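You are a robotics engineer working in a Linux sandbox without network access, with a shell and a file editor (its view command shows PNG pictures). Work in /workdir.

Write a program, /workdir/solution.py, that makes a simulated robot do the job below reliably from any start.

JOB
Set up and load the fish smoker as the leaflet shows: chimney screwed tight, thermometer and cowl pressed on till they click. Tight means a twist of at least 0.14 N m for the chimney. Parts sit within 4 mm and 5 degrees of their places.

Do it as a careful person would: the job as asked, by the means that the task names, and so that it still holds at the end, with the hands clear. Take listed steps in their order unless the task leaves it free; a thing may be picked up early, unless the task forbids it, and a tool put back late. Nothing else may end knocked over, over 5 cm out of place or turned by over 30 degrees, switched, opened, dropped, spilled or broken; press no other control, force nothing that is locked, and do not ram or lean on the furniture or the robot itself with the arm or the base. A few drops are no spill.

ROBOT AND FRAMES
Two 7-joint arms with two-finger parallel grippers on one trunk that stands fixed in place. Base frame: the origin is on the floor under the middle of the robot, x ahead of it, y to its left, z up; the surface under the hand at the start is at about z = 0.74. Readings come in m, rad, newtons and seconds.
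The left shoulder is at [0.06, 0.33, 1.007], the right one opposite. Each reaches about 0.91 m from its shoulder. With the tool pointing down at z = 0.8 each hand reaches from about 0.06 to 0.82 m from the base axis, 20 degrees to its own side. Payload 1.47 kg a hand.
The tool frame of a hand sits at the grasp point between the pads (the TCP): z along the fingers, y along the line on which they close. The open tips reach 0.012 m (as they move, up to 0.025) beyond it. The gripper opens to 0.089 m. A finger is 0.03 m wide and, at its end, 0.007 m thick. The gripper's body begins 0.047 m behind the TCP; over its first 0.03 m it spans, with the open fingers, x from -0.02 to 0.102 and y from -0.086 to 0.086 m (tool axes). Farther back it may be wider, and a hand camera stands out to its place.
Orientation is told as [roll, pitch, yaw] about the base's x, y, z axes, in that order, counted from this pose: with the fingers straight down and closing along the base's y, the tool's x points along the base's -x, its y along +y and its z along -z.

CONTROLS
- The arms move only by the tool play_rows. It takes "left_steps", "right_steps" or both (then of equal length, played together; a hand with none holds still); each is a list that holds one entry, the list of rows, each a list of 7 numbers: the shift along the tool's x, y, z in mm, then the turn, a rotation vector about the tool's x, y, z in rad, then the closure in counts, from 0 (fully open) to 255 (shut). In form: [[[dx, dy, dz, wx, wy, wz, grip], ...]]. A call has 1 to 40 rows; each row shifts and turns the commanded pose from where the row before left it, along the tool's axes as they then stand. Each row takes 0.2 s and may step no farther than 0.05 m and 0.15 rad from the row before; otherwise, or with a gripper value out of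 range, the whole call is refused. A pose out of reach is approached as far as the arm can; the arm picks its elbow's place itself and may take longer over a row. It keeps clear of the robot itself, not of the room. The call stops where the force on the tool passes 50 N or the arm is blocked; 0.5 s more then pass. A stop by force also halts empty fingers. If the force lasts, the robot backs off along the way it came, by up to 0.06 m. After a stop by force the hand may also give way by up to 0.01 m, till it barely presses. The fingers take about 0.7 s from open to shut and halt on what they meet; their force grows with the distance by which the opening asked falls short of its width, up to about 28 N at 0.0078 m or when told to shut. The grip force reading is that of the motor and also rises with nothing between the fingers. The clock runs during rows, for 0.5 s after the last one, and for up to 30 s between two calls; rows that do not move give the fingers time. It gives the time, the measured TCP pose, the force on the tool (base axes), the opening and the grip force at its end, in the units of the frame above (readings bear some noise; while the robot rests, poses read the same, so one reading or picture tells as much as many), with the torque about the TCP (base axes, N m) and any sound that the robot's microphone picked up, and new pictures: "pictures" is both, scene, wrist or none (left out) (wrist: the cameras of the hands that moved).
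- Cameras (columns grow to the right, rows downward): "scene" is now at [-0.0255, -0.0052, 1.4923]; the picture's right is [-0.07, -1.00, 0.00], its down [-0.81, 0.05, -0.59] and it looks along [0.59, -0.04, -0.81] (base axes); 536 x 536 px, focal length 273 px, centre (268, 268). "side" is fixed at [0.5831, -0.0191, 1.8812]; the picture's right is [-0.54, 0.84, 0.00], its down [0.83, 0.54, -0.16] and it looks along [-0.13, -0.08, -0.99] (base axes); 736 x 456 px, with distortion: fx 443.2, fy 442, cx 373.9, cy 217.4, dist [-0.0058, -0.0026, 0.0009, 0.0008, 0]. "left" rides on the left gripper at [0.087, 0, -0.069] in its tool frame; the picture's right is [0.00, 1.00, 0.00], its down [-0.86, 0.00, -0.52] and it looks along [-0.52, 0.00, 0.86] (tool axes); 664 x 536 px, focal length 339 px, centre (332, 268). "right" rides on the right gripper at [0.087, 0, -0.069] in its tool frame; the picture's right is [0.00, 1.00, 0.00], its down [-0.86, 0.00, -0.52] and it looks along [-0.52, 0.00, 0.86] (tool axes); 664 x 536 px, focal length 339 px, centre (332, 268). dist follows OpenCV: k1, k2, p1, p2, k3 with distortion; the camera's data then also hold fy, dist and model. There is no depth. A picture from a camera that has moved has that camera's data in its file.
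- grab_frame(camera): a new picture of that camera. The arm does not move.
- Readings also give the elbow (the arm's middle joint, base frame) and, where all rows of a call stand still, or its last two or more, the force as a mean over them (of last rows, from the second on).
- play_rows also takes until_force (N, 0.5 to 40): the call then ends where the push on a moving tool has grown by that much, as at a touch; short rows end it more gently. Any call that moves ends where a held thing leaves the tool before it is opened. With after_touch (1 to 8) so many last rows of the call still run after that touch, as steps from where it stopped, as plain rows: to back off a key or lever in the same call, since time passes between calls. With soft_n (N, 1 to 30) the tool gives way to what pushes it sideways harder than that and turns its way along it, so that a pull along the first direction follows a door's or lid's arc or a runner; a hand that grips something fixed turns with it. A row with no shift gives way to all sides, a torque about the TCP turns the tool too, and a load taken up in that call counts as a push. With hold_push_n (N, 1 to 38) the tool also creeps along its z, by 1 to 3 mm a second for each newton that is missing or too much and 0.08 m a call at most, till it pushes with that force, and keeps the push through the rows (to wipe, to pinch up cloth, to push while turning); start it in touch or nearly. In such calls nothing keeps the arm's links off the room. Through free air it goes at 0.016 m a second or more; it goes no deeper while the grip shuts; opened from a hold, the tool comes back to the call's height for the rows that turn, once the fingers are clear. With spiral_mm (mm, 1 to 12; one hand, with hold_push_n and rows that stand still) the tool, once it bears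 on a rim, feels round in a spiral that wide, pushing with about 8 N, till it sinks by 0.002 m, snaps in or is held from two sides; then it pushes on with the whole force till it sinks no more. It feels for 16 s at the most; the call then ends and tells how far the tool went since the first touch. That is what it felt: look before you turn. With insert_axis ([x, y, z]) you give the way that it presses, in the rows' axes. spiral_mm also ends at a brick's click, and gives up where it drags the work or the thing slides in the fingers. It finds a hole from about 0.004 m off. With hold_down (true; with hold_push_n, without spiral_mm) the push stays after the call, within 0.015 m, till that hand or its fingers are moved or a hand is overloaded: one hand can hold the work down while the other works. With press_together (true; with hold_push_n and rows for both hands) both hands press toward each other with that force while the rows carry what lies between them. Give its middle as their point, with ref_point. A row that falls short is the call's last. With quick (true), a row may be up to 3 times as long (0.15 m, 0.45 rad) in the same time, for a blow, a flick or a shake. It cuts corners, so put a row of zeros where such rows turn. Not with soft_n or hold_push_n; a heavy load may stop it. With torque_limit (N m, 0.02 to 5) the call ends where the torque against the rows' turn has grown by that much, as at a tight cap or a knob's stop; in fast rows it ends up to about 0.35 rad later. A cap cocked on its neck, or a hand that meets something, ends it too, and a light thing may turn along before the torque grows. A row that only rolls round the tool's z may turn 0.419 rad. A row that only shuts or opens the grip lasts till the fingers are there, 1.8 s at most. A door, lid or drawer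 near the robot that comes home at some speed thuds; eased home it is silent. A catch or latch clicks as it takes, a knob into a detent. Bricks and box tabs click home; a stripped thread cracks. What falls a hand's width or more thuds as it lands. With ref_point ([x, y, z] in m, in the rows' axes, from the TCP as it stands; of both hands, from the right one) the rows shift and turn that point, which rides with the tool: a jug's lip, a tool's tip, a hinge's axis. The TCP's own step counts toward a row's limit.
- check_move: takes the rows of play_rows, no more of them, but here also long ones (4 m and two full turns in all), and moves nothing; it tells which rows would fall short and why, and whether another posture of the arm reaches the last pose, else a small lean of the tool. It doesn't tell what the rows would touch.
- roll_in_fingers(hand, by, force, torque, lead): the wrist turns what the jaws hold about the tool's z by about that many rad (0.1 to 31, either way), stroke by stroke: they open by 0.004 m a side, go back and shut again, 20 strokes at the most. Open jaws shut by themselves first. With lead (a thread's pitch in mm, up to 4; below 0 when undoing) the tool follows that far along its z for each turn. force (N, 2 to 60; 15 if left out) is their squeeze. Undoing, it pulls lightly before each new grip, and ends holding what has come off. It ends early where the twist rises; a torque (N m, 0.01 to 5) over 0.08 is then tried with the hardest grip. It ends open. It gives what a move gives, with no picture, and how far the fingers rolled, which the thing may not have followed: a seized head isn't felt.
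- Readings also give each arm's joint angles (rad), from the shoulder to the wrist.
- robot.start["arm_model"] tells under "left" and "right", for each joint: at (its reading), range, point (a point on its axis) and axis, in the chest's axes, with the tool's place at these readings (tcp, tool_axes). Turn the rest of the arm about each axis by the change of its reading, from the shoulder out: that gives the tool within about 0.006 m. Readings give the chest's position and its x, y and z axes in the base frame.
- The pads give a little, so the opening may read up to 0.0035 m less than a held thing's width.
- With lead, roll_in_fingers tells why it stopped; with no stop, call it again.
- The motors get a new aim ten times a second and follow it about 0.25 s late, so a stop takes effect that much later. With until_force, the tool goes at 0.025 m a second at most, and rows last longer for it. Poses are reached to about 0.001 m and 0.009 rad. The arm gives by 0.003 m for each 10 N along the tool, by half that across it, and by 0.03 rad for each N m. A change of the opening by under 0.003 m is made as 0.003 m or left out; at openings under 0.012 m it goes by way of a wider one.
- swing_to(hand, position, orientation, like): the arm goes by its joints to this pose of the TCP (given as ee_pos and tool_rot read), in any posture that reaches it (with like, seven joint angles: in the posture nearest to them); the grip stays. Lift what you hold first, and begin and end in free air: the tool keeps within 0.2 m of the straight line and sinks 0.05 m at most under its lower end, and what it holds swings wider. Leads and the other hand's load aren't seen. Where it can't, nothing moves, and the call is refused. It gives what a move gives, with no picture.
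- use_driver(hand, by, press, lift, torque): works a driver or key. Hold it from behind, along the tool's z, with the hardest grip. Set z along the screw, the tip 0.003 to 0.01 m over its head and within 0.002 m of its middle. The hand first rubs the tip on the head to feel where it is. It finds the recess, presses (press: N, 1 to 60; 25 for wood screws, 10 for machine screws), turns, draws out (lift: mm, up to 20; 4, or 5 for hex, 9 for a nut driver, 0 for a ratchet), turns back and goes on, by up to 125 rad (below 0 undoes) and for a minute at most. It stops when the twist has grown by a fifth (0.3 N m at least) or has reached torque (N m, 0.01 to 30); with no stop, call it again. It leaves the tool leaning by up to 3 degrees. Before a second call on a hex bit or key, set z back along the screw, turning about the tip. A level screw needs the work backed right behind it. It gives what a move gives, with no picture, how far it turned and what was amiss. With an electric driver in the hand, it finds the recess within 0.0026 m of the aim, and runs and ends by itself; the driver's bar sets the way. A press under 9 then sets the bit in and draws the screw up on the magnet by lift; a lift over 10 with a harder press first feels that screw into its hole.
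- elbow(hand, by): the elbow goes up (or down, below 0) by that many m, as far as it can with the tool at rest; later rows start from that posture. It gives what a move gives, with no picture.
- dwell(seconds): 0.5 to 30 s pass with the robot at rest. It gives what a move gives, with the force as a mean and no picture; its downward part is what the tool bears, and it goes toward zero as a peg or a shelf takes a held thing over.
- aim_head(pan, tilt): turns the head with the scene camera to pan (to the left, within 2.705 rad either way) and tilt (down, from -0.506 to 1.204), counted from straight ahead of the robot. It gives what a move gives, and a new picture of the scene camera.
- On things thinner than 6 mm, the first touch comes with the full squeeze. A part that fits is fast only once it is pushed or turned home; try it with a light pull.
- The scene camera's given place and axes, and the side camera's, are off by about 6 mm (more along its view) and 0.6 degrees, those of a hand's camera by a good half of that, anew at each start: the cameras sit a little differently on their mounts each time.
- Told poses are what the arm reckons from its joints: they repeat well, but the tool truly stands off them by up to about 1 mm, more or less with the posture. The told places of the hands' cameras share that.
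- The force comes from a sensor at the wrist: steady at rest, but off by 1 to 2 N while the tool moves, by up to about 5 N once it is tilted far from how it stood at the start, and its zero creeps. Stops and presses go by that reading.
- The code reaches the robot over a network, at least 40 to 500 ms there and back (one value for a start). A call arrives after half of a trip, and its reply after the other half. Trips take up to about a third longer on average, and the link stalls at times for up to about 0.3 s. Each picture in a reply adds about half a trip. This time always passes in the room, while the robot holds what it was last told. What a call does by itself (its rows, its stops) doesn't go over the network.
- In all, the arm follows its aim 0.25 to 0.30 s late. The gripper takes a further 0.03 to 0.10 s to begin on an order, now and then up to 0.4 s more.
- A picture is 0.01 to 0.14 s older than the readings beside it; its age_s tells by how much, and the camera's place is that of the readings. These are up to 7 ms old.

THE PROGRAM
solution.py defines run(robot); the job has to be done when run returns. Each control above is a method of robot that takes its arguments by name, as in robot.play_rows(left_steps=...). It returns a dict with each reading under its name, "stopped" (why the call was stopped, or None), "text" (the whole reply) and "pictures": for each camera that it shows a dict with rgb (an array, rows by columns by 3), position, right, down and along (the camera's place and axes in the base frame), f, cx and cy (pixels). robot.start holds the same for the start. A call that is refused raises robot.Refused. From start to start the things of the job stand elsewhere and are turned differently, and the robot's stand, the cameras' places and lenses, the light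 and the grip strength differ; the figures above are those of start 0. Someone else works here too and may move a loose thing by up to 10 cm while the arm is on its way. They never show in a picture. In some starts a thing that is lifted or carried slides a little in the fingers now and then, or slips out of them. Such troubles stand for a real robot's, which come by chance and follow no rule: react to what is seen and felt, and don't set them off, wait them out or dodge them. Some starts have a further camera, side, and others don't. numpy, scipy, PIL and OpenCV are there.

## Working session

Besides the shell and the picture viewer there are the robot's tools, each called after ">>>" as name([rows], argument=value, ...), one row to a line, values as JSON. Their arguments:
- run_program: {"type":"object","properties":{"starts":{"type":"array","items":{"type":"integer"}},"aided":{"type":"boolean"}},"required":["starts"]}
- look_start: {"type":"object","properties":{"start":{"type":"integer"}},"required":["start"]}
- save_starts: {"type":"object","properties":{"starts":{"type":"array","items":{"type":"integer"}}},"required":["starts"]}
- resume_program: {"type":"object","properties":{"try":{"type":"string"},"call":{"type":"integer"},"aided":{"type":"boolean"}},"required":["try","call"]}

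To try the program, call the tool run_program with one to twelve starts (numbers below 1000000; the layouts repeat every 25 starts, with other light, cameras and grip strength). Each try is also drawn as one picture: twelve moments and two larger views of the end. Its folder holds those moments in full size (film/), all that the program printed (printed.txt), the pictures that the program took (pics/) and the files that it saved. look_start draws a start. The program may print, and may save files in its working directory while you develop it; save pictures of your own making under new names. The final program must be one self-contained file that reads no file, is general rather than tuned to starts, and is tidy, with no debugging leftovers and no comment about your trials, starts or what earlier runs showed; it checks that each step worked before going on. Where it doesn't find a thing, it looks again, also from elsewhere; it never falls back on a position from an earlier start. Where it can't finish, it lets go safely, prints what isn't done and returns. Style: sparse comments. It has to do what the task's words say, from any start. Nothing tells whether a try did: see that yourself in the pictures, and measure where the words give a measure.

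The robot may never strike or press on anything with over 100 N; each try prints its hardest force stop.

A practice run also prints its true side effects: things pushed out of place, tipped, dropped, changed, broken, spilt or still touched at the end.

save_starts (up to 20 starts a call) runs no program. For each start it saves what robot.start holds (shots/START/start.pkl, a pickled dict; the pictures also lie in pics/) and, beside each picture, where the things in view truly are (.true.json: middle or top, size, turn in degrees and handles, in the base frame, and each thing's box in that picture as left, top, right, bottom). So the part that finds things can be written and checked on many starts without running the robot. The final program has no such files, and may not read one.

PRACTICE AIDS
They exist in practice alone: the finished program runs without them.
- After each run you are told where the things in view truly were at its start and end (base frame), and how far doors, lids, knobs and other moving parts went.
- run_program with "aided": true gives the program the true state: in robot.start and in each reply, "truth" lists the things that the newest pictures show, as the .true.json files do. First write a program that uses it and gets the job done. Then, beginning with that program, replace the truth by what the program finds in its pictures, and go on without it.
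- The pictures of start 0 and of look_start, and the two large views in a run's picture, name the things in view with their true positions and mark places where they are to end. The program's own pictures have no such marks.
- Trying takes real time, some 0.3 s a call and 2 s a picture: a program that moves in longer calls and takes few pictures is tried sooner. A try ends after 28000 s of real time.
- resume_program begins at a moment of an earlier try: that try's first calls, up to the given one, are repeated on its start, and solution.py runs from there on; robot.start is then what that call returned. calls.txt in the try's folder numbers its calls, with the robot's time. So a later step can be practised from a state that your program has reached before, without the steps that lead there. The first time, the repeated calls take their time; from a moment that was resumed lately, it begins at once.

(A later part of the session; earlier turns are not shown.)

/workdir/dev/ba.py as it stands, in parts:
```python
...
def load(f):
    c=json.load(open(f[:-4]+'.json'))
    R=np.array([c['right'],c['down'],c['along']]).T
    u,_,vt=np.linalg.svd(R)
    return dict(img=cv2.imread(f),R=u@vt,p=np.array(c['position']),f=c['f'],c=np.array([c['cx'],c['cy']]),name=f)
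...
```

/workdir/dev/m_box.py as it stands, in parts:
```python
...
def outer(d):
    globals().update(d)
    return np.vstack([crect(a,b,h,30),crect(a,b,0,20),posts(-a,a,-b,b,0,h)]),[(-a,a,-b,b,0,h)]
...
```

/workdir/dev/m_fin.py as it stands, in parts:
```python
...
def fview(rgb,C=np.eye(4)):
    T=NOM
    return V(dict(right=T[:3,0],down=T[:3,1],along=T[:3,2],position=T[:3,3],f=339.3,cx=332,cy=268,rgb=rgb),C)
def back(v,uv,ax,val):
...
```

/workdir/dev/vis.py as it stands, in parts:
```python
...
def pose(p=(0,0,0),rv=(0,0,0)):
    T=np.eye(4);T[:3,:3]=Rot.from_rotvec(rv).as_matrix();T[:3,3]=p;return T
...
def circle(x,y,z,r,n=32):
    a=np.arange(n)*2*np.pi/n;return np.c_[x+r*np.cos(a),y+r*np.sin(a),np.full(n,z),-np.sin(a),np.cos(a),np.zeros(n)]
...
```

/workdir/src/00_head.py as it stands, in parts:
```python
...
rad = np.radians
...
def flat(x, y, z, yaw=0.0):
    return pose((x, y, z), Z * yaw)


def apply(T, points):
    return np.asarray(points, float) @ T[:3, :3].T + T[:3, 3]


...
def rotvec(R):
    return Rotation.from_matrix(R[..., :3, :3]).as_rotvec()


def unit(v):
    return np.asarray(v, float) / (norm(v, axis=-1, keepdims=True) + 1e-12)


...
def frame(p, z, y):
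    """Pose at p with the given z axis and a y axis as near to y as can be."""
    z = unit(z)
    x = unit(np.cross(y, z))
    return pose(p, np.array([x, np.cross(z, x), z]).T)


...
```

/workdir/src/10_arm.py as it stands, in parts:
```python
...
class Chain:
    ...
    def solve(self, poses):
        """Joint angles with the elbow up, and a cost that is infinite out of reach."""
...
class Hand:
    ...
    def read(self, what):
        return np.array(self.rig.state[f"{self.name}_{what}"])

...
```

View /workdir/pics/a.png

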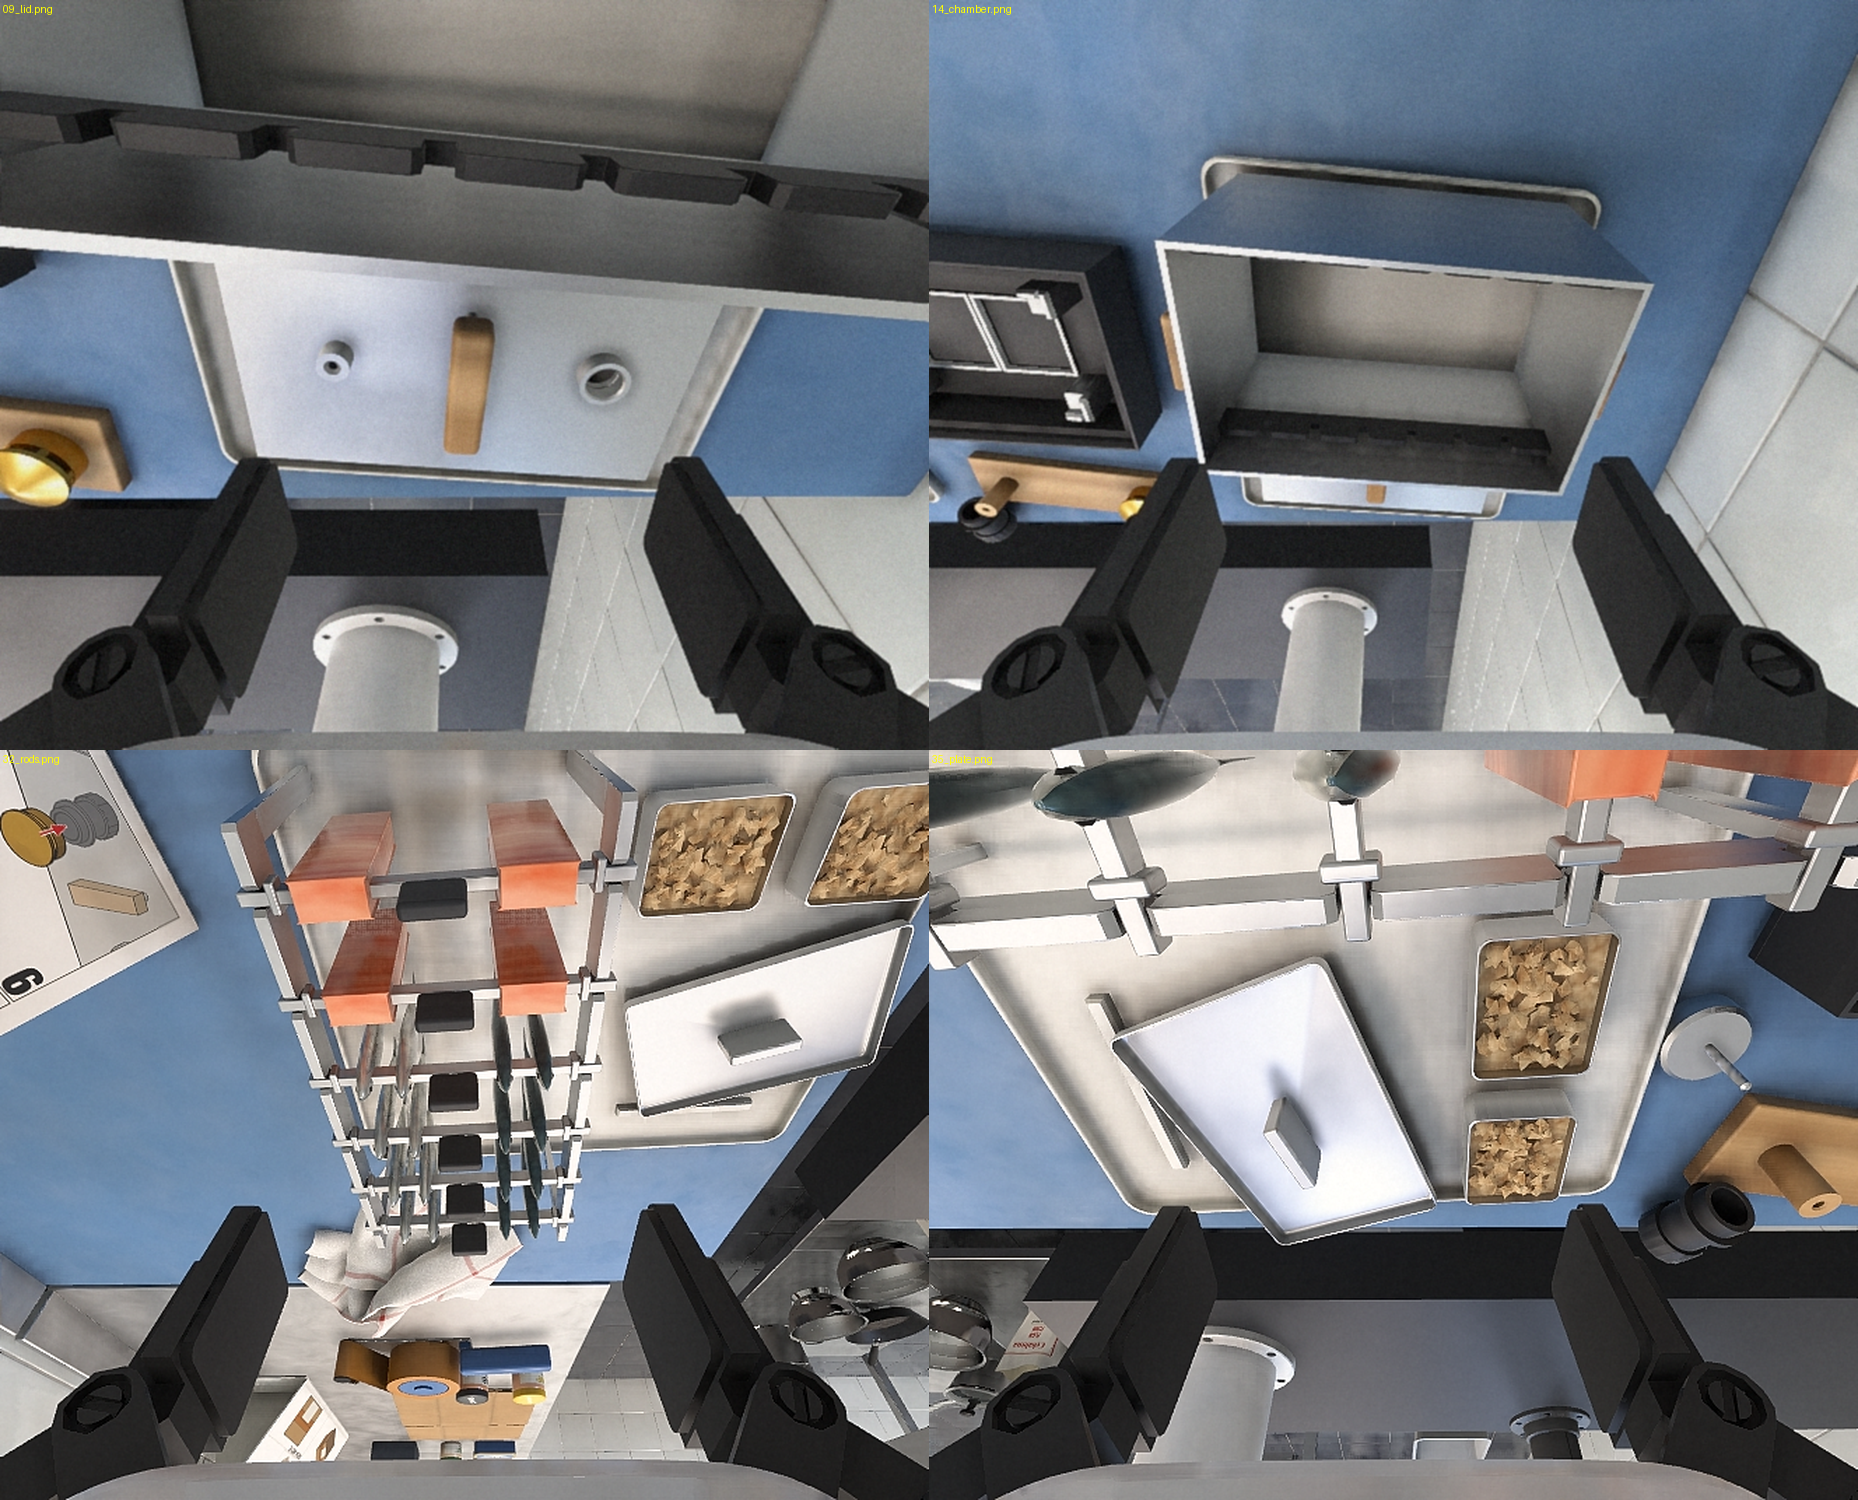

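```bash
cd /workdir && cat > src/20_see.py <<'E'


# ---------------------------------------------------------------- shapes

def line(a, b, gap=5.0):
    """Edge samples: rows of a point and a direction."""
    a, b = np.array(a, float), np.array(b, float)
    n = max(2, int(norm(b - a) / gap))
    return np.c_[a + np.outer((np.arange(n) + 0.5) / n, b - a), np.tile(unit(b - a), (n, 1))]


def oblong(a, b, z, corner=0.0, gap=5.0, at=(0, 0)):
    sides = [line((corner - a, s * b, z), (a - corner, s * b, z), gap) for s in (1, -1)]
    sides += [line((s * a, corner - b, z), (s * a, b - corner, z), gap) for s in (1, -1)]
    return np.vstack(sides) + [*at, 0, 0, 0, 0]


def uprights(a, b, low, high, gap=5.0):
    return mirrored(line((a, b, low), (a, b, high), gap))


def ring(r, z, n=24, at=(0, 0)):
    a = np.arange(n) * 2 * np.pi / n
    return np.c_[at[0] + r * np.cos(a), at[1] + r * np.sin(a), np.full(n, z), -np.sin(a), np.cos(a), np.zeros(n)]


def mirrored(edges):
    return np.vstack([edges * [x, y, 1, x, y, 1] for x in (1, -1) for y in (1, -1)])


def block(a, b, low, high, at=(0, 0)):
    return [[at[0] - a, at[1] - b, low], [at[0] + a, at[1] + b, high]]


def walls(a, b, thick, low, high):
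    return ([block(a, thick / 2, low, high, (0, s * (b - thick / 2))) for s in (1, -1)]
            + [block(thick / 2, b, low, high, (s * (a - thick / 2), 0)) for s in (1, -1)])


class Shape:
    """Sharp edges to look for, and blocks that fill the body."""

    def __init__(self, edges, blocks):
        self.edges = np.vstack(edges)
        self.blocks = np.array(blocks, float).reshape(-1, 2, 3)

    def outline(self, eye):
        return self.edges

    def hides(self, points, eye):
        way = (eye - points + 1e-9)[:, None]
        t = [(side - points[:, None]) / way for side in (self.blocks[:, 0] + 0.4, self.blocks[:, 1] - 0.4)]
        enter, leave = np.minimum(*t).max(2), np.maximum(*t).min(2)
        return ((leave > enter) & (leave > 0) & (enter < 1)).any(1)

    def distance(self, points):
        out = np.maximum(self.blocks[:, 0] - points[..., None, :], points[..., None, :] - self.blocks[:, 1])
        return (norm(np.maximum(out, 0), axis=-1) + np.minimum(out.max(-1), 0)).min(-1)


class Round(Shape):
    """A turned part: stacked cylinders (radius, low, high) and circular edges (radius, height)."""

    def __init__(self, stack, rings):
        super().__init__([ring(r, z, int(8 + 1.3 * r)) for r, z in rings], [])
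        self.stack = np.array(stack, float)
        self.flanks = np.vstack([line((r, 0, low), (r, 0, high), 3) for r, low, high in stack if high - low > 3])

    def outline(self, eye):
        r, z = self.flanks[:, 0], self.flanks[:, 2]
        spread = np.arccos(np.minimum(r / (norm(eye[:2]) + 1e-9), 1))
        sides = [np.arctan2(eye[1], eye[0]) + s * spread for s in (1, -1)]
        return np.vstack([self.edges] + [np.c_[r * np.cos(a), r * np.sin(a), z, self.flanks[:, 3:]] for a in sides])

    def hides(self, points, eye):
        steps = np.arange(1, 50, 1.5)[:, None]
        return (self.distance(points[:, None] + unit(eye - points)[:, None] * steps) < -0.3).any(1)

    def distance(self, points):
        r, z = norm(points[..., :2], axis=-1)[..., None], points[..., 2:]
        side, end = r - self.stack[:, 0], np.maximum(self.stack[:, 1] - z, z - self.stack[:, 2])
        return (np.hypot(np.maximum(side, 0), np.maximum(end, 0)) + np.minimum(np.maximum(side, end), 0)).min(-1)


# ---------------------------------------------------------------- pictures

def sample(image, pixels):
    flat_list = np.ascontiguousarray(pixels.reshape(len(pixels), -1, 2), np.float32)
    values = cv2.remap(image, flat_list, None, cv2.INTER_LINEAR, borderMode=cv2.BORDER_REPLICATE)
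    return values.reshape(pixels.shape[:-1] + image.shape[2:])


class View:
    """A picture, the camera's pose, and the pixels that the gripper leaves free."""

    def __init__(self, picture, T, free=None):
        self.rgb, self.T, self.f = picture["rgb"], T, picture["f"]
        self.centre = np.array([picture["cx"], picture["cy"]]) - 0.5
        self.smooth = cv2.GaussianBlur(self.rgb.astype(np.float32), (0, 0), 0.7)
        self.free = np.ones(self.rgb.shape[:2], np.uint8) if free is None else free.copy()
        self.free[:4] = self.free[-4:] = self.free[:, :4] = self.free[:, -4:] = 0

    @property
    def eye(self):
        return self.T[:3, 3]

    def project(self, points):
        local = apply(inv(self.T), points)
        return local[..., :2] / np.maximum(local[..., 2:], 1e-3) * self.f + self.centre

    def sees(self, pixels):
        return sample(self.free, np.clip(pixels, -9, 9999)) > 0

    def on_level(self, pixels, z):
        pixels = np.asarray(pixels, float)
        ray = np.concatenate([(pixels - self.centre) / self.f, np.ones_like(pixels[..., :1])], -1) @ self.T[:3, :3].T
        return self.eye + ray * (z - self.eye[2]) / np.minimum(ray[..., 2:], -1e-3)

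    def trace(self, shape, T, others=()):
        """The shape's visible edge samples: points, pixels and normals in the picture."""
        eye = apply(inv(T), self.eye)
        edges = shape.outline(eye)
        points = apply(T, edges[:, :3])
        pixels = self.project(points)
        tangent = self.project(apply(T, edges[:, :3] + edges[:, 3:])) - pixels
        seen = self.sees(pixels) & (norm(np.cross(edges[:, 3:], unit(eye - edges[:, :3])), axis=1) > 0.25)
        seen[seen] = ~shape.hides(edges[seen, :3], eye)
        for other, U in others:
            seen[seen] = ~other.hides(apply(inv(U), points[seen]), apply(inv(U), self.eye))
        return edges[seen, :3], pixels[seen], unit(tangent[seen, ::-1] * [-1, 1])

    def contrast(self, pixels, normals, reach):
        """Edge strength across each sample, in half pixels from -reach to reach."""
        across = np.arange(-reach - 0.5, reach + 0.6, 0.5)[:, None, None] * normals[:, None, None]
        aside = np.array([-2.0, -1, 0, 1, 2])[:, None] * (normals[:, ::-1] * [-1, 1])[:, None, None]
        strip = sample(self.smooth, pixels[:, None, None] + across + aside)
        profile = strip.mean(2)
        slant = norm(strip[:, 1:-1, 3] - strip[:, 1:-1, 1], axis=2) / 2
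        return np.maximum(norm(profile[:, 2:] - profile[:, :-2], axis=2) - slant, 0) / np.sqrt(3)

    def slopes(self, T, points, normals):
        """Pixels that the samples move along their normals for each mm and degree that the shape moves."""
        to_camera = inv(self.T) @ T
        local = apply(to_camera, points)
        rate = np.c_[normals, -np.sum(normals * local[:, :2], 1) / local[:, 2]] * self.f / local[:, 2:]
        rate = rate @ to_camera[:3, :3]
        return np.c_[rate, np.cross(points, rate) * rad(1)]


def nudged(T, step):
    return T @ pose(step[:3], rad(step[3:]))


def gather(views, shape, T, reach, others):
    slopes, strength = [np.zeros((0, 6))], [np.zeros((0, 4 * reach + 1))]
    for view in views:
        points, pixels, normals = view.trace(shape, T, others)
        if len(points):
            slopes.append(view.slopes(T, points, normals))
            strength.append(view.contrast(pixels, normals, reach))
    return np.vstack(slopes), np.vstack(strength)


def peaks(strength, width):
    """Offset in pixels and weight of the edge nearest to each sample."""
    offsets = (np.arange(strength.shape[1]) - strength.shape[1] // 2)[1:-1] / 2
    a, b, c = strength[:, :-2], strength[:, 1:-1], strength[:, 2:]
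    merit = ((b >= a) & (b > c)) * b / (b + 5) * np.exp(-0.5 * (offsets / width) ** 2)
    at = np.arange(len(b)), merit.argmax(1)
    return offsets[at[1]] + 0.25 * (a - c)[at] / np.minimum((a - 2 * b + c)[at], -1e-6), merit[at]


def search(slopes, strength, spread):
    """The step within the spread that lays most samples on edges."""
    rng = np.random.default_rng(0)
    merit, middle = (strength / (strength + 6)).astype(np.float32), strength.shape[1] // 2
    rows = np.arange(len(merit)) * merit.shape[1]
    steps = rng.uniform(-1, 1, (2500, 6)) * spread
    steps[0] = 0
    for blur, keep, scatter in ((3, 40, 0.22), (2, 25, 0.12), (1, 12, 0.06), (0.5, 5, 0.03), (0.5, 1, 0)):
        soft = cv2.GaussianBlur(merit, (15, 1), blur).ravel()
        at = np.clip(np.rint(2 * steps @ slopes.T) + middle, 0, 2 * middle).astype(int)
        best = steps[np.argsort(-soft[rows + at].sum(1))[:keep]]
        steps = np.vstack([best, np.repeat(best, 30, 0) + rng.normal(0, scatter, (30 * keep, 6)) * spread])
        steps = np.clip(steps, -1.2 * spread, 1.2 * spread)
    return best[0]


def fit(views, shape, T, spread, others=()):
    """Lays the shape's edges on those in the pictures. The spread tells how far the guess may be off, in mm
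    and degrees along its own axes. Gives the pose and the share of the edges that were found."""
    spread = np.array(spread, float)
    slopes, _ = gather(views, shape, T, 1, others)
    if len(slopes) < 12:
        return T, 0.0
    reach = int(np.clip(np.percentile(norm(slopes * spread, axis=1), 90) * 1.3 + 2, 3, 45))
    slopes, strength = gather(views, shape, T, reach, others)
    some = slice(None, None, 1 + len(slopes) // 700)
    total = search(slopes[some], strength[some], spread)
    for width in (1.6, 1.2, 0.9, 0.9):
        slopes, strength = gather(views, shape, nudged(T, total), 4, others)
        if len(slopes) < 12:
            return T, 0.0
        offsets, merit = peaks(strength, width)
        step, stiff = np.zeros(6), 0.1 / (spread + 1e-4) ** 2
        for _ in range(4):
            weighted = slopes.T * merit / (1 + ((offsets - slopes @ step) / 0.6) ** 2)
            step = np.linalg.solve(weighted @ slopes + np.diag(stiff), weighted @ offsets - stiff * total)
        total = total + step
    return nudged(T, total), float(merit.mean())
E
cat > dev/d.py <<'E'
import sys,glob,json,pickle,os,time
for _f in sorted(glob.glob('/workdir/src/*.py')): exec(compile(open(_f).read(),_f,'exec'))
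np.set_printoptions(precision=2,suppress=True,linewidth=200)
def told(c):
    return frame(np.array(c['position'])*1000,c['along'],c['down'])
def loadpic(f):
    c=json.load(open(f[:-4]+'.json'));c['rgb']=cv2.imread(f)[:,:,::-1].copy();return c
def save(f,ims,cols=2):
    h=max(i.shape[0] for i in ims);w=max(i.shape[1] for i in ims)
    W=np.zeros((h*((len(ims)+cols-1)//cols),w*cols,3),np.uint8)
    for k,i in enumerate(ims): W[k//cols*h:k//cols*h+i.shape[0],k%cols*w:k%cols*w+i.shape[1]]=i
    cv2.imwrite(f,W[:,:,::-1])
def overlay(v,items,sc=4,gamma=0.75,pad=15,maxw=620,dots=True,full=False,text=''):
    P=[v.trace(s,T)[1] for s,T in items];uv=np.vstack(P)
    if not len(uv) and not full: return np.zeros((5,5,3),np.uint8)
    lo=np.zeros(2,int) if full else np.maximum(uv.min(0)-pad,0).astype(int);hi=np.array(v.rgb.shape[1::-1]) if full else (uv.max(0)+pad).astype(int)
    im=v.rgb[lo[1]:hi[1],lo[0]:hi[0]];sc=min(sc,maxw/max(im.shape[1],im.shape[0]*1.2))
    im=cv2.resize((255*(im/255.)**gamma).astype(np.uint8),None,fx=sc,fy=sc,interpolation=cv2.INTER_CUBIC if sc>1 else cv2.INTER_AREA)
    if dots:
      for k,p in enumerate(P):
        for q in ((p-lo+0.5)*sc-0.5): cv2.circle(im,tuple(np.round(q*8).astype(int)),8,[(255,0,0),(0,255,0),(255,0,255),(255,255,0)][k%4],-1,cv2.LINE_AA,3)
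    if text: cv2.putText(im,text,(3,13),0,0.45,(255,255,0),1,cv2.LINE_AA)
    return im
def plane(v,O,ex,ey,res=0.25,gamma=0.8,grid=10,axes=(0,1)):
    a=np.arange(ex[0],ex[1],res);b=np.arange(ey[1],ey[0],-res)
    A,B=np.meshgrid(a,b);P=np.zeros(A.shape+(3,));P[...,axes[0]]=A;P[...,axes[1]]=B
    uv=v.project(apply(O,P)).astype(np.float32)
    im=cv2.remap(v.rgb,uv[...,0],uv[...,1],cv2.INTER_CUBIC);im=(255*(im/255.)**gamma).astype(np.uint8)
    if grid:
        o=im.copy()
        for g in range(int(np.ceil(ex[0]/grid))*grid,int(ex[1])+1,grid):
            x=int(round((g-ex[0])/res));cv2.line(o,(x,0),(x,o.shape[0]),(0,255,0),1)
            for i in (im,o): cv2.putText(i,str(g),(x+1,10),0,0.33,(255,0,0))
        for g in range(int(np.ceil(ey[0]/grid))*grid,int(ey[1])+1,grid):
            y=int(round((ey[1]-g)/res));cv2.line(o,(0,y),(o.shape[1],y),(0,255,0),1)
            for i in (im,o): cv2.putText(i,str(g),(1,y-1),0,0.33,(255,0,0))
        im=cv2.addWeighted(im,0.75,o,0.25,0)
    return im
def show(T): return f'{T[:3,3].round(2)} {np.degrees(Rotation.from_matrix(T[:3,:3]).as_euler("xyz")).round(2)}'
def delta(A,B):
    D=inv(A)@B;return np.r_[D[:3,3],np.degrees(rotvec(D))]
FM=np.ones((536,664),np.uint8)
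for sx in (1,-1):
    cv2.fillPoly(FM,[np.array([[332+sx*(x-332),y] for x,y in [(0,536),(0,470),(50,455),(140,320),(195,318),(225,400),(195,500),(332,500),(332,536)]],np.int32)],0)
def fitdims(views,make,d,free,T,spread,mounts=None,widths=(2.5,2,1.5,1,1,0.8),verbose=True):
    """joint pose, dims (and camera mount) fit"""
    d=dict(d);spread=np.array(spread,float);C=np.eye(4);T0=[v.T.copy() for v in views];d0=dict(d)
    for w in widths:
        S=make(**d);A=[];b=[];m=[]
        S2=[make(**{**d,f:d[f]+0.01}) for f in free]
        for v in views:
            pts,pix,n=v.trace(S,T)
            if not len(pts): continue
            eye=apply(inv(T),v.eye);E=S.outline(eye)[:,:3]
            idx=np.array([np.argmin(((E-p)**2).sum(1)) for p in pts])
            J=v.slopes(T,pts,n)
            JD=[]
            for s in S2:
                E2=s.outline(eye)[:,:3]
                if len(E2)!=len(E): JD.append(np.zeros(len(pts)));continue
                JD.append((J[:,:3]*(E2[idx]-E[idx])/0.01).sum(1))
            JM=-v.slopes(v.T,apply(inv(v.T)@T,pts),n) if mounts else np.zeros((len(pts),6))
            o,me=peaks(v.contrast(pix,n,int(2*w+2)),w)
            A.append(np.column_stack([J,JM]+JD));b.append(o);m.append(me)
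        A=np.vstack(A);b=np.concatenate(b);m=np.concatenate(m)
        st=np.r_[0.1/(spread+1e-4)**2,np.full(6,1e-3),np.full(len(free),0.05)];x=np.zeros(A.shape[1])
        for _ in range(6):
            W=A.T*m/(1+((b-A@x)/(0.5*w))**2);x=np.linalg.solve(W@A+np.diag(st),W@b)
        T=nudged(T,x[:6]);C=nudged(C,x[6:12])
        for v,t in zip(views,T0): v.T=t@C
        for f,e in zip(free,x[12:]): d[f]+=e
    if verbose:
        print(show(T),'score',m.mean().round(3),'med',np.median(np.abs(b)).round(2),{f:round(float(d[f]),2) for f in free})
        if mounts: print('mount change',delta(np.eye(4),C))
    return T,d,C
E
python3 - <<'E'
import sys;sys.path.insert(0,'/workdir/dev')
from d import *
L=pickle.load(open('/workdir/runs/009_start23/survey23.pkl','rb'))
for h in ('right','left'):
    M=[inv(l[2])@told(l[4]) for l in L if l[1]==h]
    print(h,np.mean([m[:3,3] for m in M],0),np.std([m[:3,3] for m in M],0),np.degrees(np.mean([rotvec(m) for m in M],0)),np.degrees(np.std([rotvec(m) for m in M],0)))
    ims=np.array([l[4]['rgb'] for l in L if l[1]==h])
    im=np.sort(ims,0)[int(len(ims)*0.7):].mean(0)
    cv2.imwrite(f'/workdir/pics/fin_{h}.png',im[:,:,::-1])
a=cv2.imread('/workdir/pics/fin_right.png')[300:,:300];b=cv2.imread('/workdir/pics/fin_left.png')[300:,:300]
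f=lambda a:cv2.resize((255*(a/255.)**0.6).astype(np.uint8),None,fx=3,fy=3,interpolation=cv2.INTER_CUBIC)
cv2.imwrite('/workdir/pics/a.png',np.hstack([f(a),f(b)]))
E
```

```text
right [ 86.7   -0.01 -69.49] [0.29 0.3  0.14] [-24.39 -24.43  87.62] [0.06 0.07 0.04]
left [ 86.89   0.13 -70.32] [0.59 0.59 0.26] [-24.37 -24.46  87.62] [0.09 0.07 0.03][ WARN:0@0.537] global loadsave.cpp:1063 imwrite_ Unsupported depth image for selected encoder is fallbacked to CV_8U.
```

View /workdir/pics/a.png

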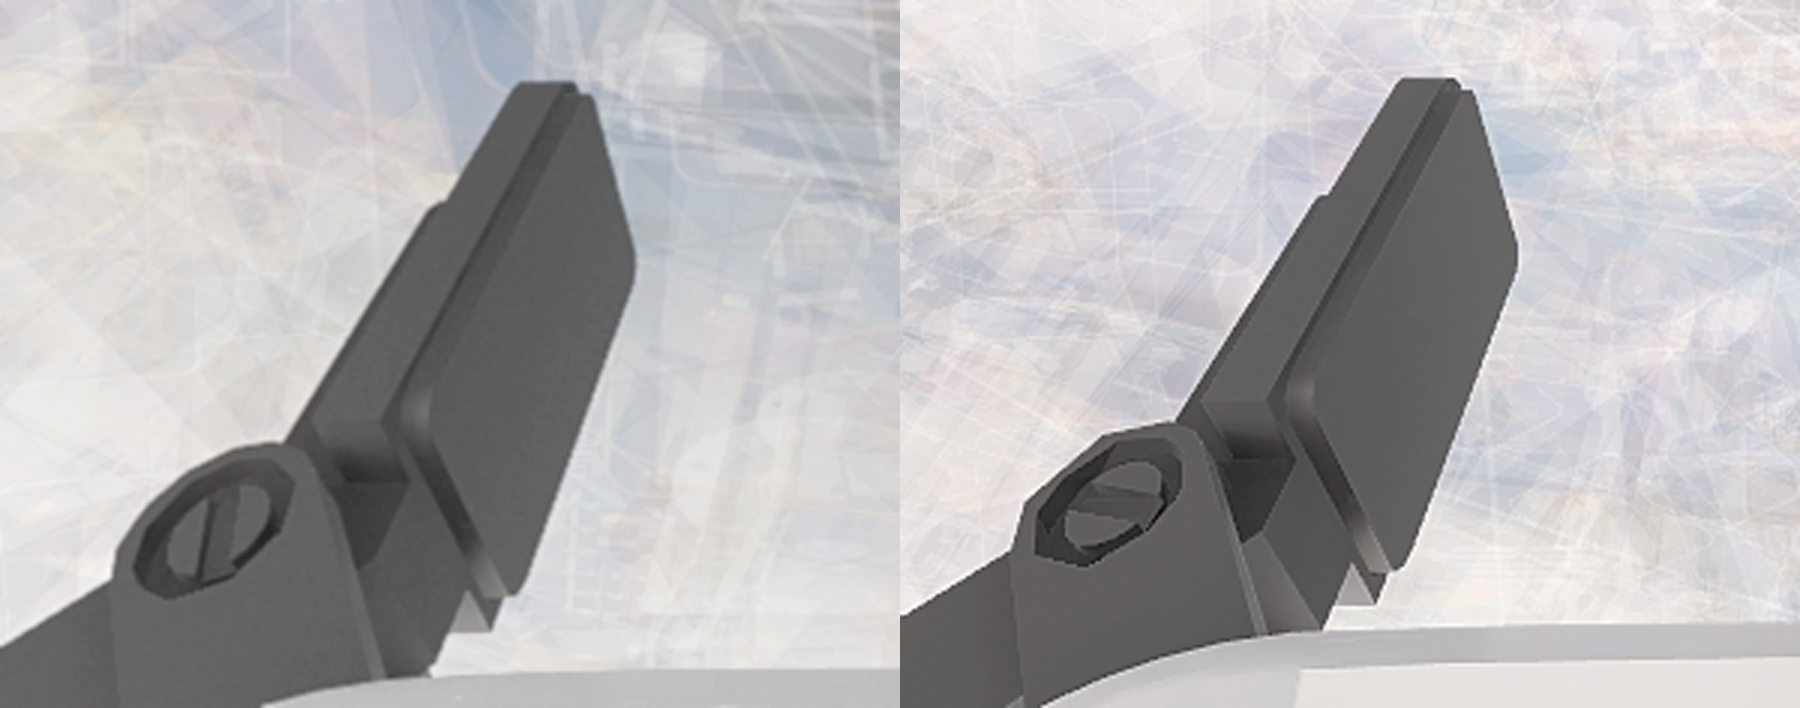

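```bash
cd /workdir && cat > dev/c1.py <<'E'
import sys;sys.path.insert(0,'/workdir/dev')
from d import *
L=pickle.load(open('/workdir/runs/009_start23/survey23.pkl','rb'))
def box(a=119,b=79.5,h=55,fb=62,fc=36,fz=10.5,ft=2.3,fa=0.5):
    E=[oblong(a,b,h)]
    for s in (1,-1):
        c=s*(fa+fb)/2;w=(fb-fa)/2
        E+=[oblong(w-ft,fc-ft,fz,at=(c,0),gap=3)]
    E+=[oblong(fb,fc,fz,gap=3)]
    return Shape(E,walls(a,b,2.5,0,h)+walls(a,b,11,0,45)+[block(11,11,0,44,(x*72,y*47)) for x in (1,-1) for y in (1,-1)])
E
python3 - <<'E'
import sys;sys.path.insert(0,'/workdir/dev')
from c1 import *
from scipy.optimize import least_squares
T0=flat(500,-91,740,rad(-95));S=box()
out={}
for tag in ('box','boxL'):
    V=[View(l[4],told(l[4]),FM) for l in L if l[0]==tag]
    t=time.time()
    F=[fit([v],S,T0,[7,7,7,1,1,1.5]) for v in V]
    print(time.time()-t)
    for T,s in F: print(delta(T0,T),round(s,2))
    P=np.array([[x,y,z] for x in (-119,119) for y in (-79,79) for z in (10,55)])
    def res(x):
        C=nudged(np.eye(4),x[:6]);B=nudged(T0,x[6:])
        return np.r_[np.concatenate([(v.project(apply(T,P))-v.project(apply(v.T@inv(C)@inv(v.T)@B,P))).ravel() for v,(T,s) in zip(V,F)])]
    r=least_squares(res,np.zeros(12),loss='soft_l1',f_scale=0.5);print(r.x,np.median(np.abs(r.fun)))
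    C=nudged(np.eye(4),r.x[:6]);B=nudged(T0,r.x[6:])
    for v in V: v.T=v.T@C
    B,d,C2=fitdims(V,box,dict(a=119,b=79.5,h=55,fb=62,fc=36,fz=10.5,ft=2.3,fa=0.5),['a','b','fb','fc','fz','ft','fa'],B,[5]*6,mounts=True,widths=(1.2,1,1,0.8,0.8))
    out[tag]=C@C2;print(delta(np.eye(4),C@C2))
    for v in V: T,s=fit([v],box(**d),B,[2,2,2,0,0,0.5]);print(delta(B,T),round(s,2))
pickle.dump(out,open('/workdir/dev/mount23.pkl','wb'))
E
```

```text
0.2952454090118408
[-0.36  1.52 -1.83  0.49  0.43  0.59] 0.74
[ 0.76 -2.27 -3.36 -0.04 -0.12  0.59] 0.67
[ 1.56 -0.24 -2.96 -0.05 -1.31  0.84] 0.61
[ 1.14  3.41 -4.36 -0.12 -0.42  0.39] 0.59
[-2.51  2.94 -0.69  0.28 -0.75  0.26] 0.59
[-5.09  0.06 -3.87  1.75 -0.15  0.34] 0.67
[-2.99 -3.25 -4.55  0.1   0.49  0.5 ] 0.64
[-0.83 -1.2  -1.93 -0.03  0.82  0.48] 0.73
[-2.73  0.69 -1.52 -0.68 -0.73  0.75] 0.69
[-4.09  2.54 -7.69  0.27  0.58 -0.51 -1.34  0.09  4.98  0.26 -0.3   1.22] 0.762472799429446
[500.32 -89.43 748.63] [  0.25   0.16 -94.61] score 0.701 med 0.16 {'a': 131.18, 'b': 87.1, 'fb': 68.75, 'fc': 39.58, 'fz': 6.67, 'ft': 2.93, 'fa': 0.77}
mount change [  3.05  -0.77 -23.72  -0.17  -0.58   0.65]
[ -1.29   1.86 -31.44   0.1   -0.01   0.14]
[ 0.01  0.1   0.24 -0.   -0.    0.  ] 0.84
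[ 0.02 -0.12 -0.11  0.    0.    0.03] 0.76
[-0.04 -0.16 -0.72 -0.    0.   -0.02] 0.65
[-0.03 -0.01  0.13  0.    0.    0.01] 0.62
[ 0.05  0.15 -0.34  0.    0.    0.02] 0.64
[ 0.15 -0.27  0.24  0.   -0.   -0.12] 0.7
[-0.29 -0.25 -0.55  0.    0.   -0.1 ] 0.67
[-0.09  0.04  0.02 -0.   -0.   -0.02] 0.83
[ 0.11  0.02 -0.19  0.    0.    0.04] 0.83
0.17313432693481445
[-2.95  3.03 -5.06  0.84  0.36  0.56] 0.79
[ 2.81 -3.51 -6.3   0.61 -0.49  0.56] 0.72
[-5.03  0.83 -7.58  0.66  0.17  0.41] 0.72
[-2.42  6.71 -7.42  0.17 -0.02  0.61] 0.73
[-3.61 -1.24 -7.95  0.25 -0.32  0.5 ] 0.73
[-0.8  -3.3  -6.4   0.33  0.38  0.46] 0.71
[ -0.49   2.26 -12.95  -0.01   0.79  -1.54   0.41   1.13   5.86   0.47  -0.33   2.26] 0.3762756812607506
[501.42 -91.22 744.46] [  0.98   0.   -95.74] score 0.788 med 0.12 {'a': 121.93, 'b': 81.3, 'fb': 63.77, 'fc': 36.8, 'fz': 11.81, 'ft': 2.4, 'fa': 0.86}
mount change [ 4.89 -1.66 -4.14 -0.3  -1.04  2.73]
[  4.3    0.47 -17.16  -0.3   -0.25   1.19]
[0.12 0.11 0.52 0.   0.   0.17] 0.77
[-0.   -0.21 -0.44  0.   -0.    0.08] 0.77
[-0.06 -0.1  -0.12  0.   -0.   -0.04] 0.85
[ 0.07  0.09  0.08 -0.    0.   -0.08] 0.81
[-0.08  0.04  0.07  0.    0.    0.  ] 0.84
[ 0.16 -0.05 -0.14 -0.    0.    0.02] 0.83
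```

```bash
cd /workdir && cat >> dev/c1.py <<'E'
MOUNT=frame((86.7,0,-69.4),(-0.5166,0,0.8562),(-0.8562,0,-0.5166))
def back(v,uv,ax,val):
    d=v.T[:3,:3]@np.r_[(np.array(uv)-v.centre)/v.f,1];return v.eye+d*(val-v.eye[ax])/d[ax]
def comp(h):
    ims=np.array([l[4]['rgb'] for l in L if l[1]==h]);return dict(rgb=np.sort(ims,0)[int(len(ims)*0.7):].mean(0).astype(np.uint8),f=339.3,cx=332,cy=268)
E
python3 - <<'E'
import sys;sys.path.insert(0,'/workdir/dev')
from c1 import *
T0=flat(500,-90.5,740,rad(-94.7))
D=dict(a=119,b=79,h=55,fb=62.2,fc=35.9,fz=10.5,ft=2.4,fa=0.7)
out={}
for tag,h in (('box','right'),('boxL','left')):
    V=[View(l[4],told(l[4]),FM) for l in L if l[0]==tag]
    C=nudged(np.eye(4),np.array([-1.56,1.79,-3.97,.15,.08,.12]) if tag=='box' else np.array([2.5,2,-7,0,-.5,0]))
    for v in V: v.T=v.T@C
    B,d,C2=fitdims(V,box,D,['fb','fc','fz','ft','fa'],T0,[5,5,0,0,0,0],mounts=True,widths=(3,2,1.5,1.2,1,1,0.8,0.8))
    C=C@C2;print(delta(np.eye(4),C))
    M=[inv(l[2])@told(l[4]) for l in L if l[1]==h];M=frame(np.mean([m[:3,3] for m in M],0),np.mean([m[:3,2] for m in M],0),np.mean([m[:3,1] for m in M],0))
    out[h]=M@C;print('vs nominal',delta(MOUNT,M@C))
    v=View(comp(h),M@C)
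    if h=='right':
      for uv,ax,val in [((172,327.5),0,15),((191,327),0,15),((149,366),0,15),((143,369),0,15),((95,447),0,15),((198,332),1,-44.4),((211,383),1,-44.4),((211,392),1,-44.4),((174,494),1,-44.4),((0,515),0,10),((37,494),0,10),((37,486),0,18),((50,462),0,18),((70,450),0,18),((92,447),0,18)]:
        print(uv,back(v,uv,ax,val))
pickle.dump(out,open('/workdir/dev/mount23.pkl','wb'))
E
```

```text
[500.38 -90.84 740.  ] [  0.    0.  -94.7] score 0.518 med 0.53 {'fb': 61.36, 'fc': 36.07, 'fz': 11.09, 'ft': 2.52, 'fa': -0.34}
mount change [ 0.67  0.13  1.27  0.08 -0.13  0.12]
[-0.88  1.91 -2.7   0.23 -0.05  0.24]
vs nominal [-0.89  1.96 -2.78  0.19 -0.08  0.27]
(172, 327.5) [ 15.   -51.79   9.93]
(191, 327) [ 15.   -45.83  10.13]
(149, 366) [ 15.   -51.72  -6.1 ]
(143, 369) [ 15.   -52.87  -7.18]
(95, 447) [ 15.   -52.84 -29.29]
(198, 332) [ 12.27 -44.4   10.83]
(211, 383) [-11.2  -44.4   10.23]
(211, 392) [-13.93 -44.4    8.54]
(174, 494) [-14.16 -44.4  -24.94]
(0, 515) [ 10.   -67.05 -40.16]
(37, 494) [ 10.   -62.54 -36.34]
(37, 486) [ 18.   -57.13 -38.75]
(50, 462) [ 18.   -57.89 -34.21]
(70, 450) [ 18.   -55.48 -31.74]
(92, 447) [ 18.   -51.29 -31.11]
[500.22 -90.72 740.  ] [  0.   -0.  -94.7] score 0.598 med 0.45 {'fb': 60.57, 'fc': 34.6, 'fz': 12.59, 'ft': 0.0, 'fa': 2.18}
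mount change [-1.52  0.92  0.06  0.24  0.61  0.21]
[ 0.98  2.92 -6.95  0.24  0.11  0.21]
vs nominal [ 1.11  3.23 -7.84  0.2   0.04  0.24]
```

```bash
cd /workdir && cat >> dev/d.py <<'E'
from scipy.optimize import least_squares
def collect(views,S,Ts,w=1.0):
    obs=[]
    for v,T in zip(views,Ts):
        pts,pix,n=v.trace(S,T);E=S.outline(apply(inv(T),v.eye))[:,:3]
        idx=np.array([np.argmin(((E-p)**2).sum(1)) for p in pts])
        o,me=peaks(v.contrast(pix,n,4),w);obs.append((idx,pix+n*o[:,None],n,np.sqrt(me)))
    return obs
E
python3 - <<'E'
import sys;sys.path.insert(0,'/workdir/dev')
from c1 import *
import c1,d as dd
_line=line
def fline(a,b,gap=5.0):
    a,b=np.array(a,float),np.array(b,float);n=20
    return np.c_[a+np.outer((np.arange(n)+0.5)/n,b-a),np.tile(unit(b-a),(n,1))]
dd.line=fline
T0=flat(500,-91,740,rad(-95));out={}
for tag,h in (('box','right'),('boxL','left')):
    V=[View(l[4],told(l[4]),FM) for l in L if l[0]==tag]
    D=dict(a=119,b=79.3,h=55,fb=62.3,fc=35.9,fz=11.5,ft=2.5,fa=0.75);S=box(**D)
    F=[fit([v],S,T0,[7,7,9,1,1,1.5]) for v in V];print([round(s,2) for T,s in F])
    obs=collect(V,S,[T for T,s in F]);free=['b','fb','fc','fz','ft','fa']
    def res(x,zfix=True):
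        C=nudged(np.eye(4),x[:6]);B=flat(*(T0[:3,3]+[x[6],x[7],0]),rad(-95+x[8]));E=box(**{**D,**{f:D[f]+e for f,e in zip(free,x[9:])}}).edges[:,:3]
        r=[]
        for k,(v,(i,q,n,w)) in enumerate(zip(V,obs)):
            P=nudged(np.eye(4),x[15+6*k:21+6*k])
            r.append(w*((v.project(apply(v.T@inv(v.T@C@P)@B,E[i]))-q)*n).sum(1))
        return np.r_[np.concatenate(r),x[15:]*np.tile([1,1,1,6,6,6],len(V))*1.0]
    r=least_squares(res,np.zeros(15+6*len(V)),loss='soft_l1',f_scale=0.4);x=r.x
    print(h,'mount',x[:6],'box',T0[:2,3]+x[6:8],-95+x[8],{f:round(D[f]+e,2) for f,e in zip(free,x[9:])},np.median(np.abs(r.fun)))
    print('sd',np.sqrt(np.diag(inv(r.jac.T@r.jac)))[:9]*0.4)
    print(x[15:].reshape(-1,6))
    M=[inv(l[2])@told(l[4]) for l in L if l[1]==h];M=frame(np.mean([m[:3,3] for m in M],0),np.mean([m[:3,2] for m in M],0),np.mean([m[:3,1] for m in M],0))
    out[h]=nudged(M,x[:6]);out[h+'C']=nudged(np.eye(4),x[:6]);print('vs nominal',delta(MOUNT,out[h]))
pickle.dump(out,open('/workdir/dev/mount23.pkl','wb'))
E
```

```text
[0.84, 0.8, 0.72, 0.68, 0.68, 0.74, 0.75, 0.82, 0.82]
right mount [-1.22 -0.27 -2.6  -0.04  0.04 -0.11] box [499.86 -89.98] -94.35257603227666 {'b': np.float64(78.94), 'fb': np.float64(62.28), 'fc': np.float64(35.88), 'fz': np.float64(12.02), 'ft': np.float64(2.64), 'fa': np.float64(0.7)} 0.14198835737208285
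sd [0.4  0.28 0.28 0.06 0.09 0.22 0.28 0.24 0.23]
[[ 0.26  1.41  1.04 -0.09  0.04 -0.02]
 [ 0.1  -1.05  0.4  -0.28  0.05  0.07]
 [-0.77  0.07 -0.37 -0.05  0.16  0.01]
 [ 0.91 -0.75 -0.04 -0.03 -0.33 -0.17]
 [-0.33 -0.36 -0.43  0.14 -0.07 -0.07]
 [ 0.25  0.17 -1.02  0.31 -0.07  0.02]
 [-1.78 -0.3  -1.    0.11  0.5   0.16]
 [ 0.02  0.33  0.76 -0.    0.02 -0.04]
 [ 0.1   1.09  0.63  0.   -0.16  0.03]]
vs nominal [-1.23 -0.23 -2.68 -0.07 -0.   -0.08]
[0.85, 0.75, 0.83, 0.81, 0.82, 0.8]
left mount [ 2.52 -1.87 -6.64 -0.35  0.08  0.69] box [501.53 -91.11] -95.16187449768243 {'b': np.float64(78.62), 'fb': np.float64(62.24), 'fc': np.float64(35.77), 'fz': np.float64(11.86), 'ft': np.float64(2.33), 'fa': np.float64(0.85)} 0.09708129642579841
sd [0.87 0.32 0.23 0.06 0.17 0.35 0.32 0.33 0.38]
[[-0.08  1.37  1.86 -0.09 -0.01 -0.01]
 [ 0.02  0.14  0.04  0.1   0.05  0.02]
 [-0.34 -0.3  -0.31 -0.01  0.04  0.03]
 [ 1.31 -0.08  0.09  0.01 -0.22 -0.05]
 [-0.19 -0.19  0.03 -0.03  0.04  0.01]
 [ 0.11 -0.02 -0.48  0.03 -0.03 -0.01]]
vs nominal [ 2.65 -1.56 -7.52 -0.4   0.01  0.72]
```

```bash
cd /workdir && cat > dev/c2.py <<'E'
from c1 import *
def both(E): return np.vstack([E,E*[1,-1,1,1,-1,1]])
def fingers(xo=15,yo=52.3,yo2=53.3,zt=10,zp=10.2,xp=-13.8,yp=44.4,l0=67,l1=62.5):
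    E=[line((xo,yo,8.5),(xo,yo,-5),1.5),line((xo,yo2,-9),(xo,yo2,-27),1.5),line((xo,47,zt),(xo,51.5,zt),0.7),
       line((11,yp,zp),(-9,yp,zp),1.5),line((xp,yp,6),(xp,yp,-23),1.5),line((10,l0,-39.8),(10,l1,-36.6),0.6)]
    return Shape([both(np.vstack(E))],[block(1,1,500,501)])
E
python3 - <<'E'
import sys;sys.path.insert(0,'/workdir/dev')
from c2 import *
out=pickle.load(open('/workdir/dev/mount23.pkl','rb'));ims=[]
D=dict(xo=15,yo=52.3,yo2=53.3,zt=10,zp=10.2,xp=-13.8,yp=44.4,l0=66.6,l1=62.8)
for h in ('right','left'):
    v=View(comp(h),out[h])
    T,s=fit([v],fingers(**D),np.eye(4),[2,2,2,.3,.3,.3]);print(h,delta(np.eye(4),T),s)
    T,d,_=fitdims([v],fingers,D,['yo','yo2','zt','zp','xp','l0','l1'],T,[0.001,5,0.001,5,0.001,5],widths=(2,1.5,1,1,1,1,1))
    print(delta(MOUNT,inv(T)@out[h]))
    ims.append(overlay(v,[(fingers(**d),T)],maxw=1800))
save('/workdir/pics/a.png',ims,1)
E
```

```text
right [ 1.17  0.05  1.25 -0.02 -0.46 -0.49] 0.7857318674026287
[1.17 0.14 1.25] [-0.05 -0.46 -0.39] score 0.888 med 0.11 {'yo': 52.35, 'yo2': 53.27, 'zt': 10.12, 'zp': 9.54, 'xp': -13.92, 'l0': 66.31, 'l1': 63.23}
[-0.72  2.27 -3.45  0.38 -0.24  0.22]
left [ 2.1   0.16  0.44  0.23 -0.8   0.95] 0.7999505736815978
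[2.1  0.02 0.44] [ 0.05 -0.8   0.64] score 0.895 med 0.17 {'yo': 52.31, 'yo2': 53.34, 'zt': 10.45, 'zp': 10.02, 'xp': -14.24, 'l0': 66.35, 'l1': 63.18}
[ 1.55  2.   -7.35  0.4   0.39  0.2 ]
```

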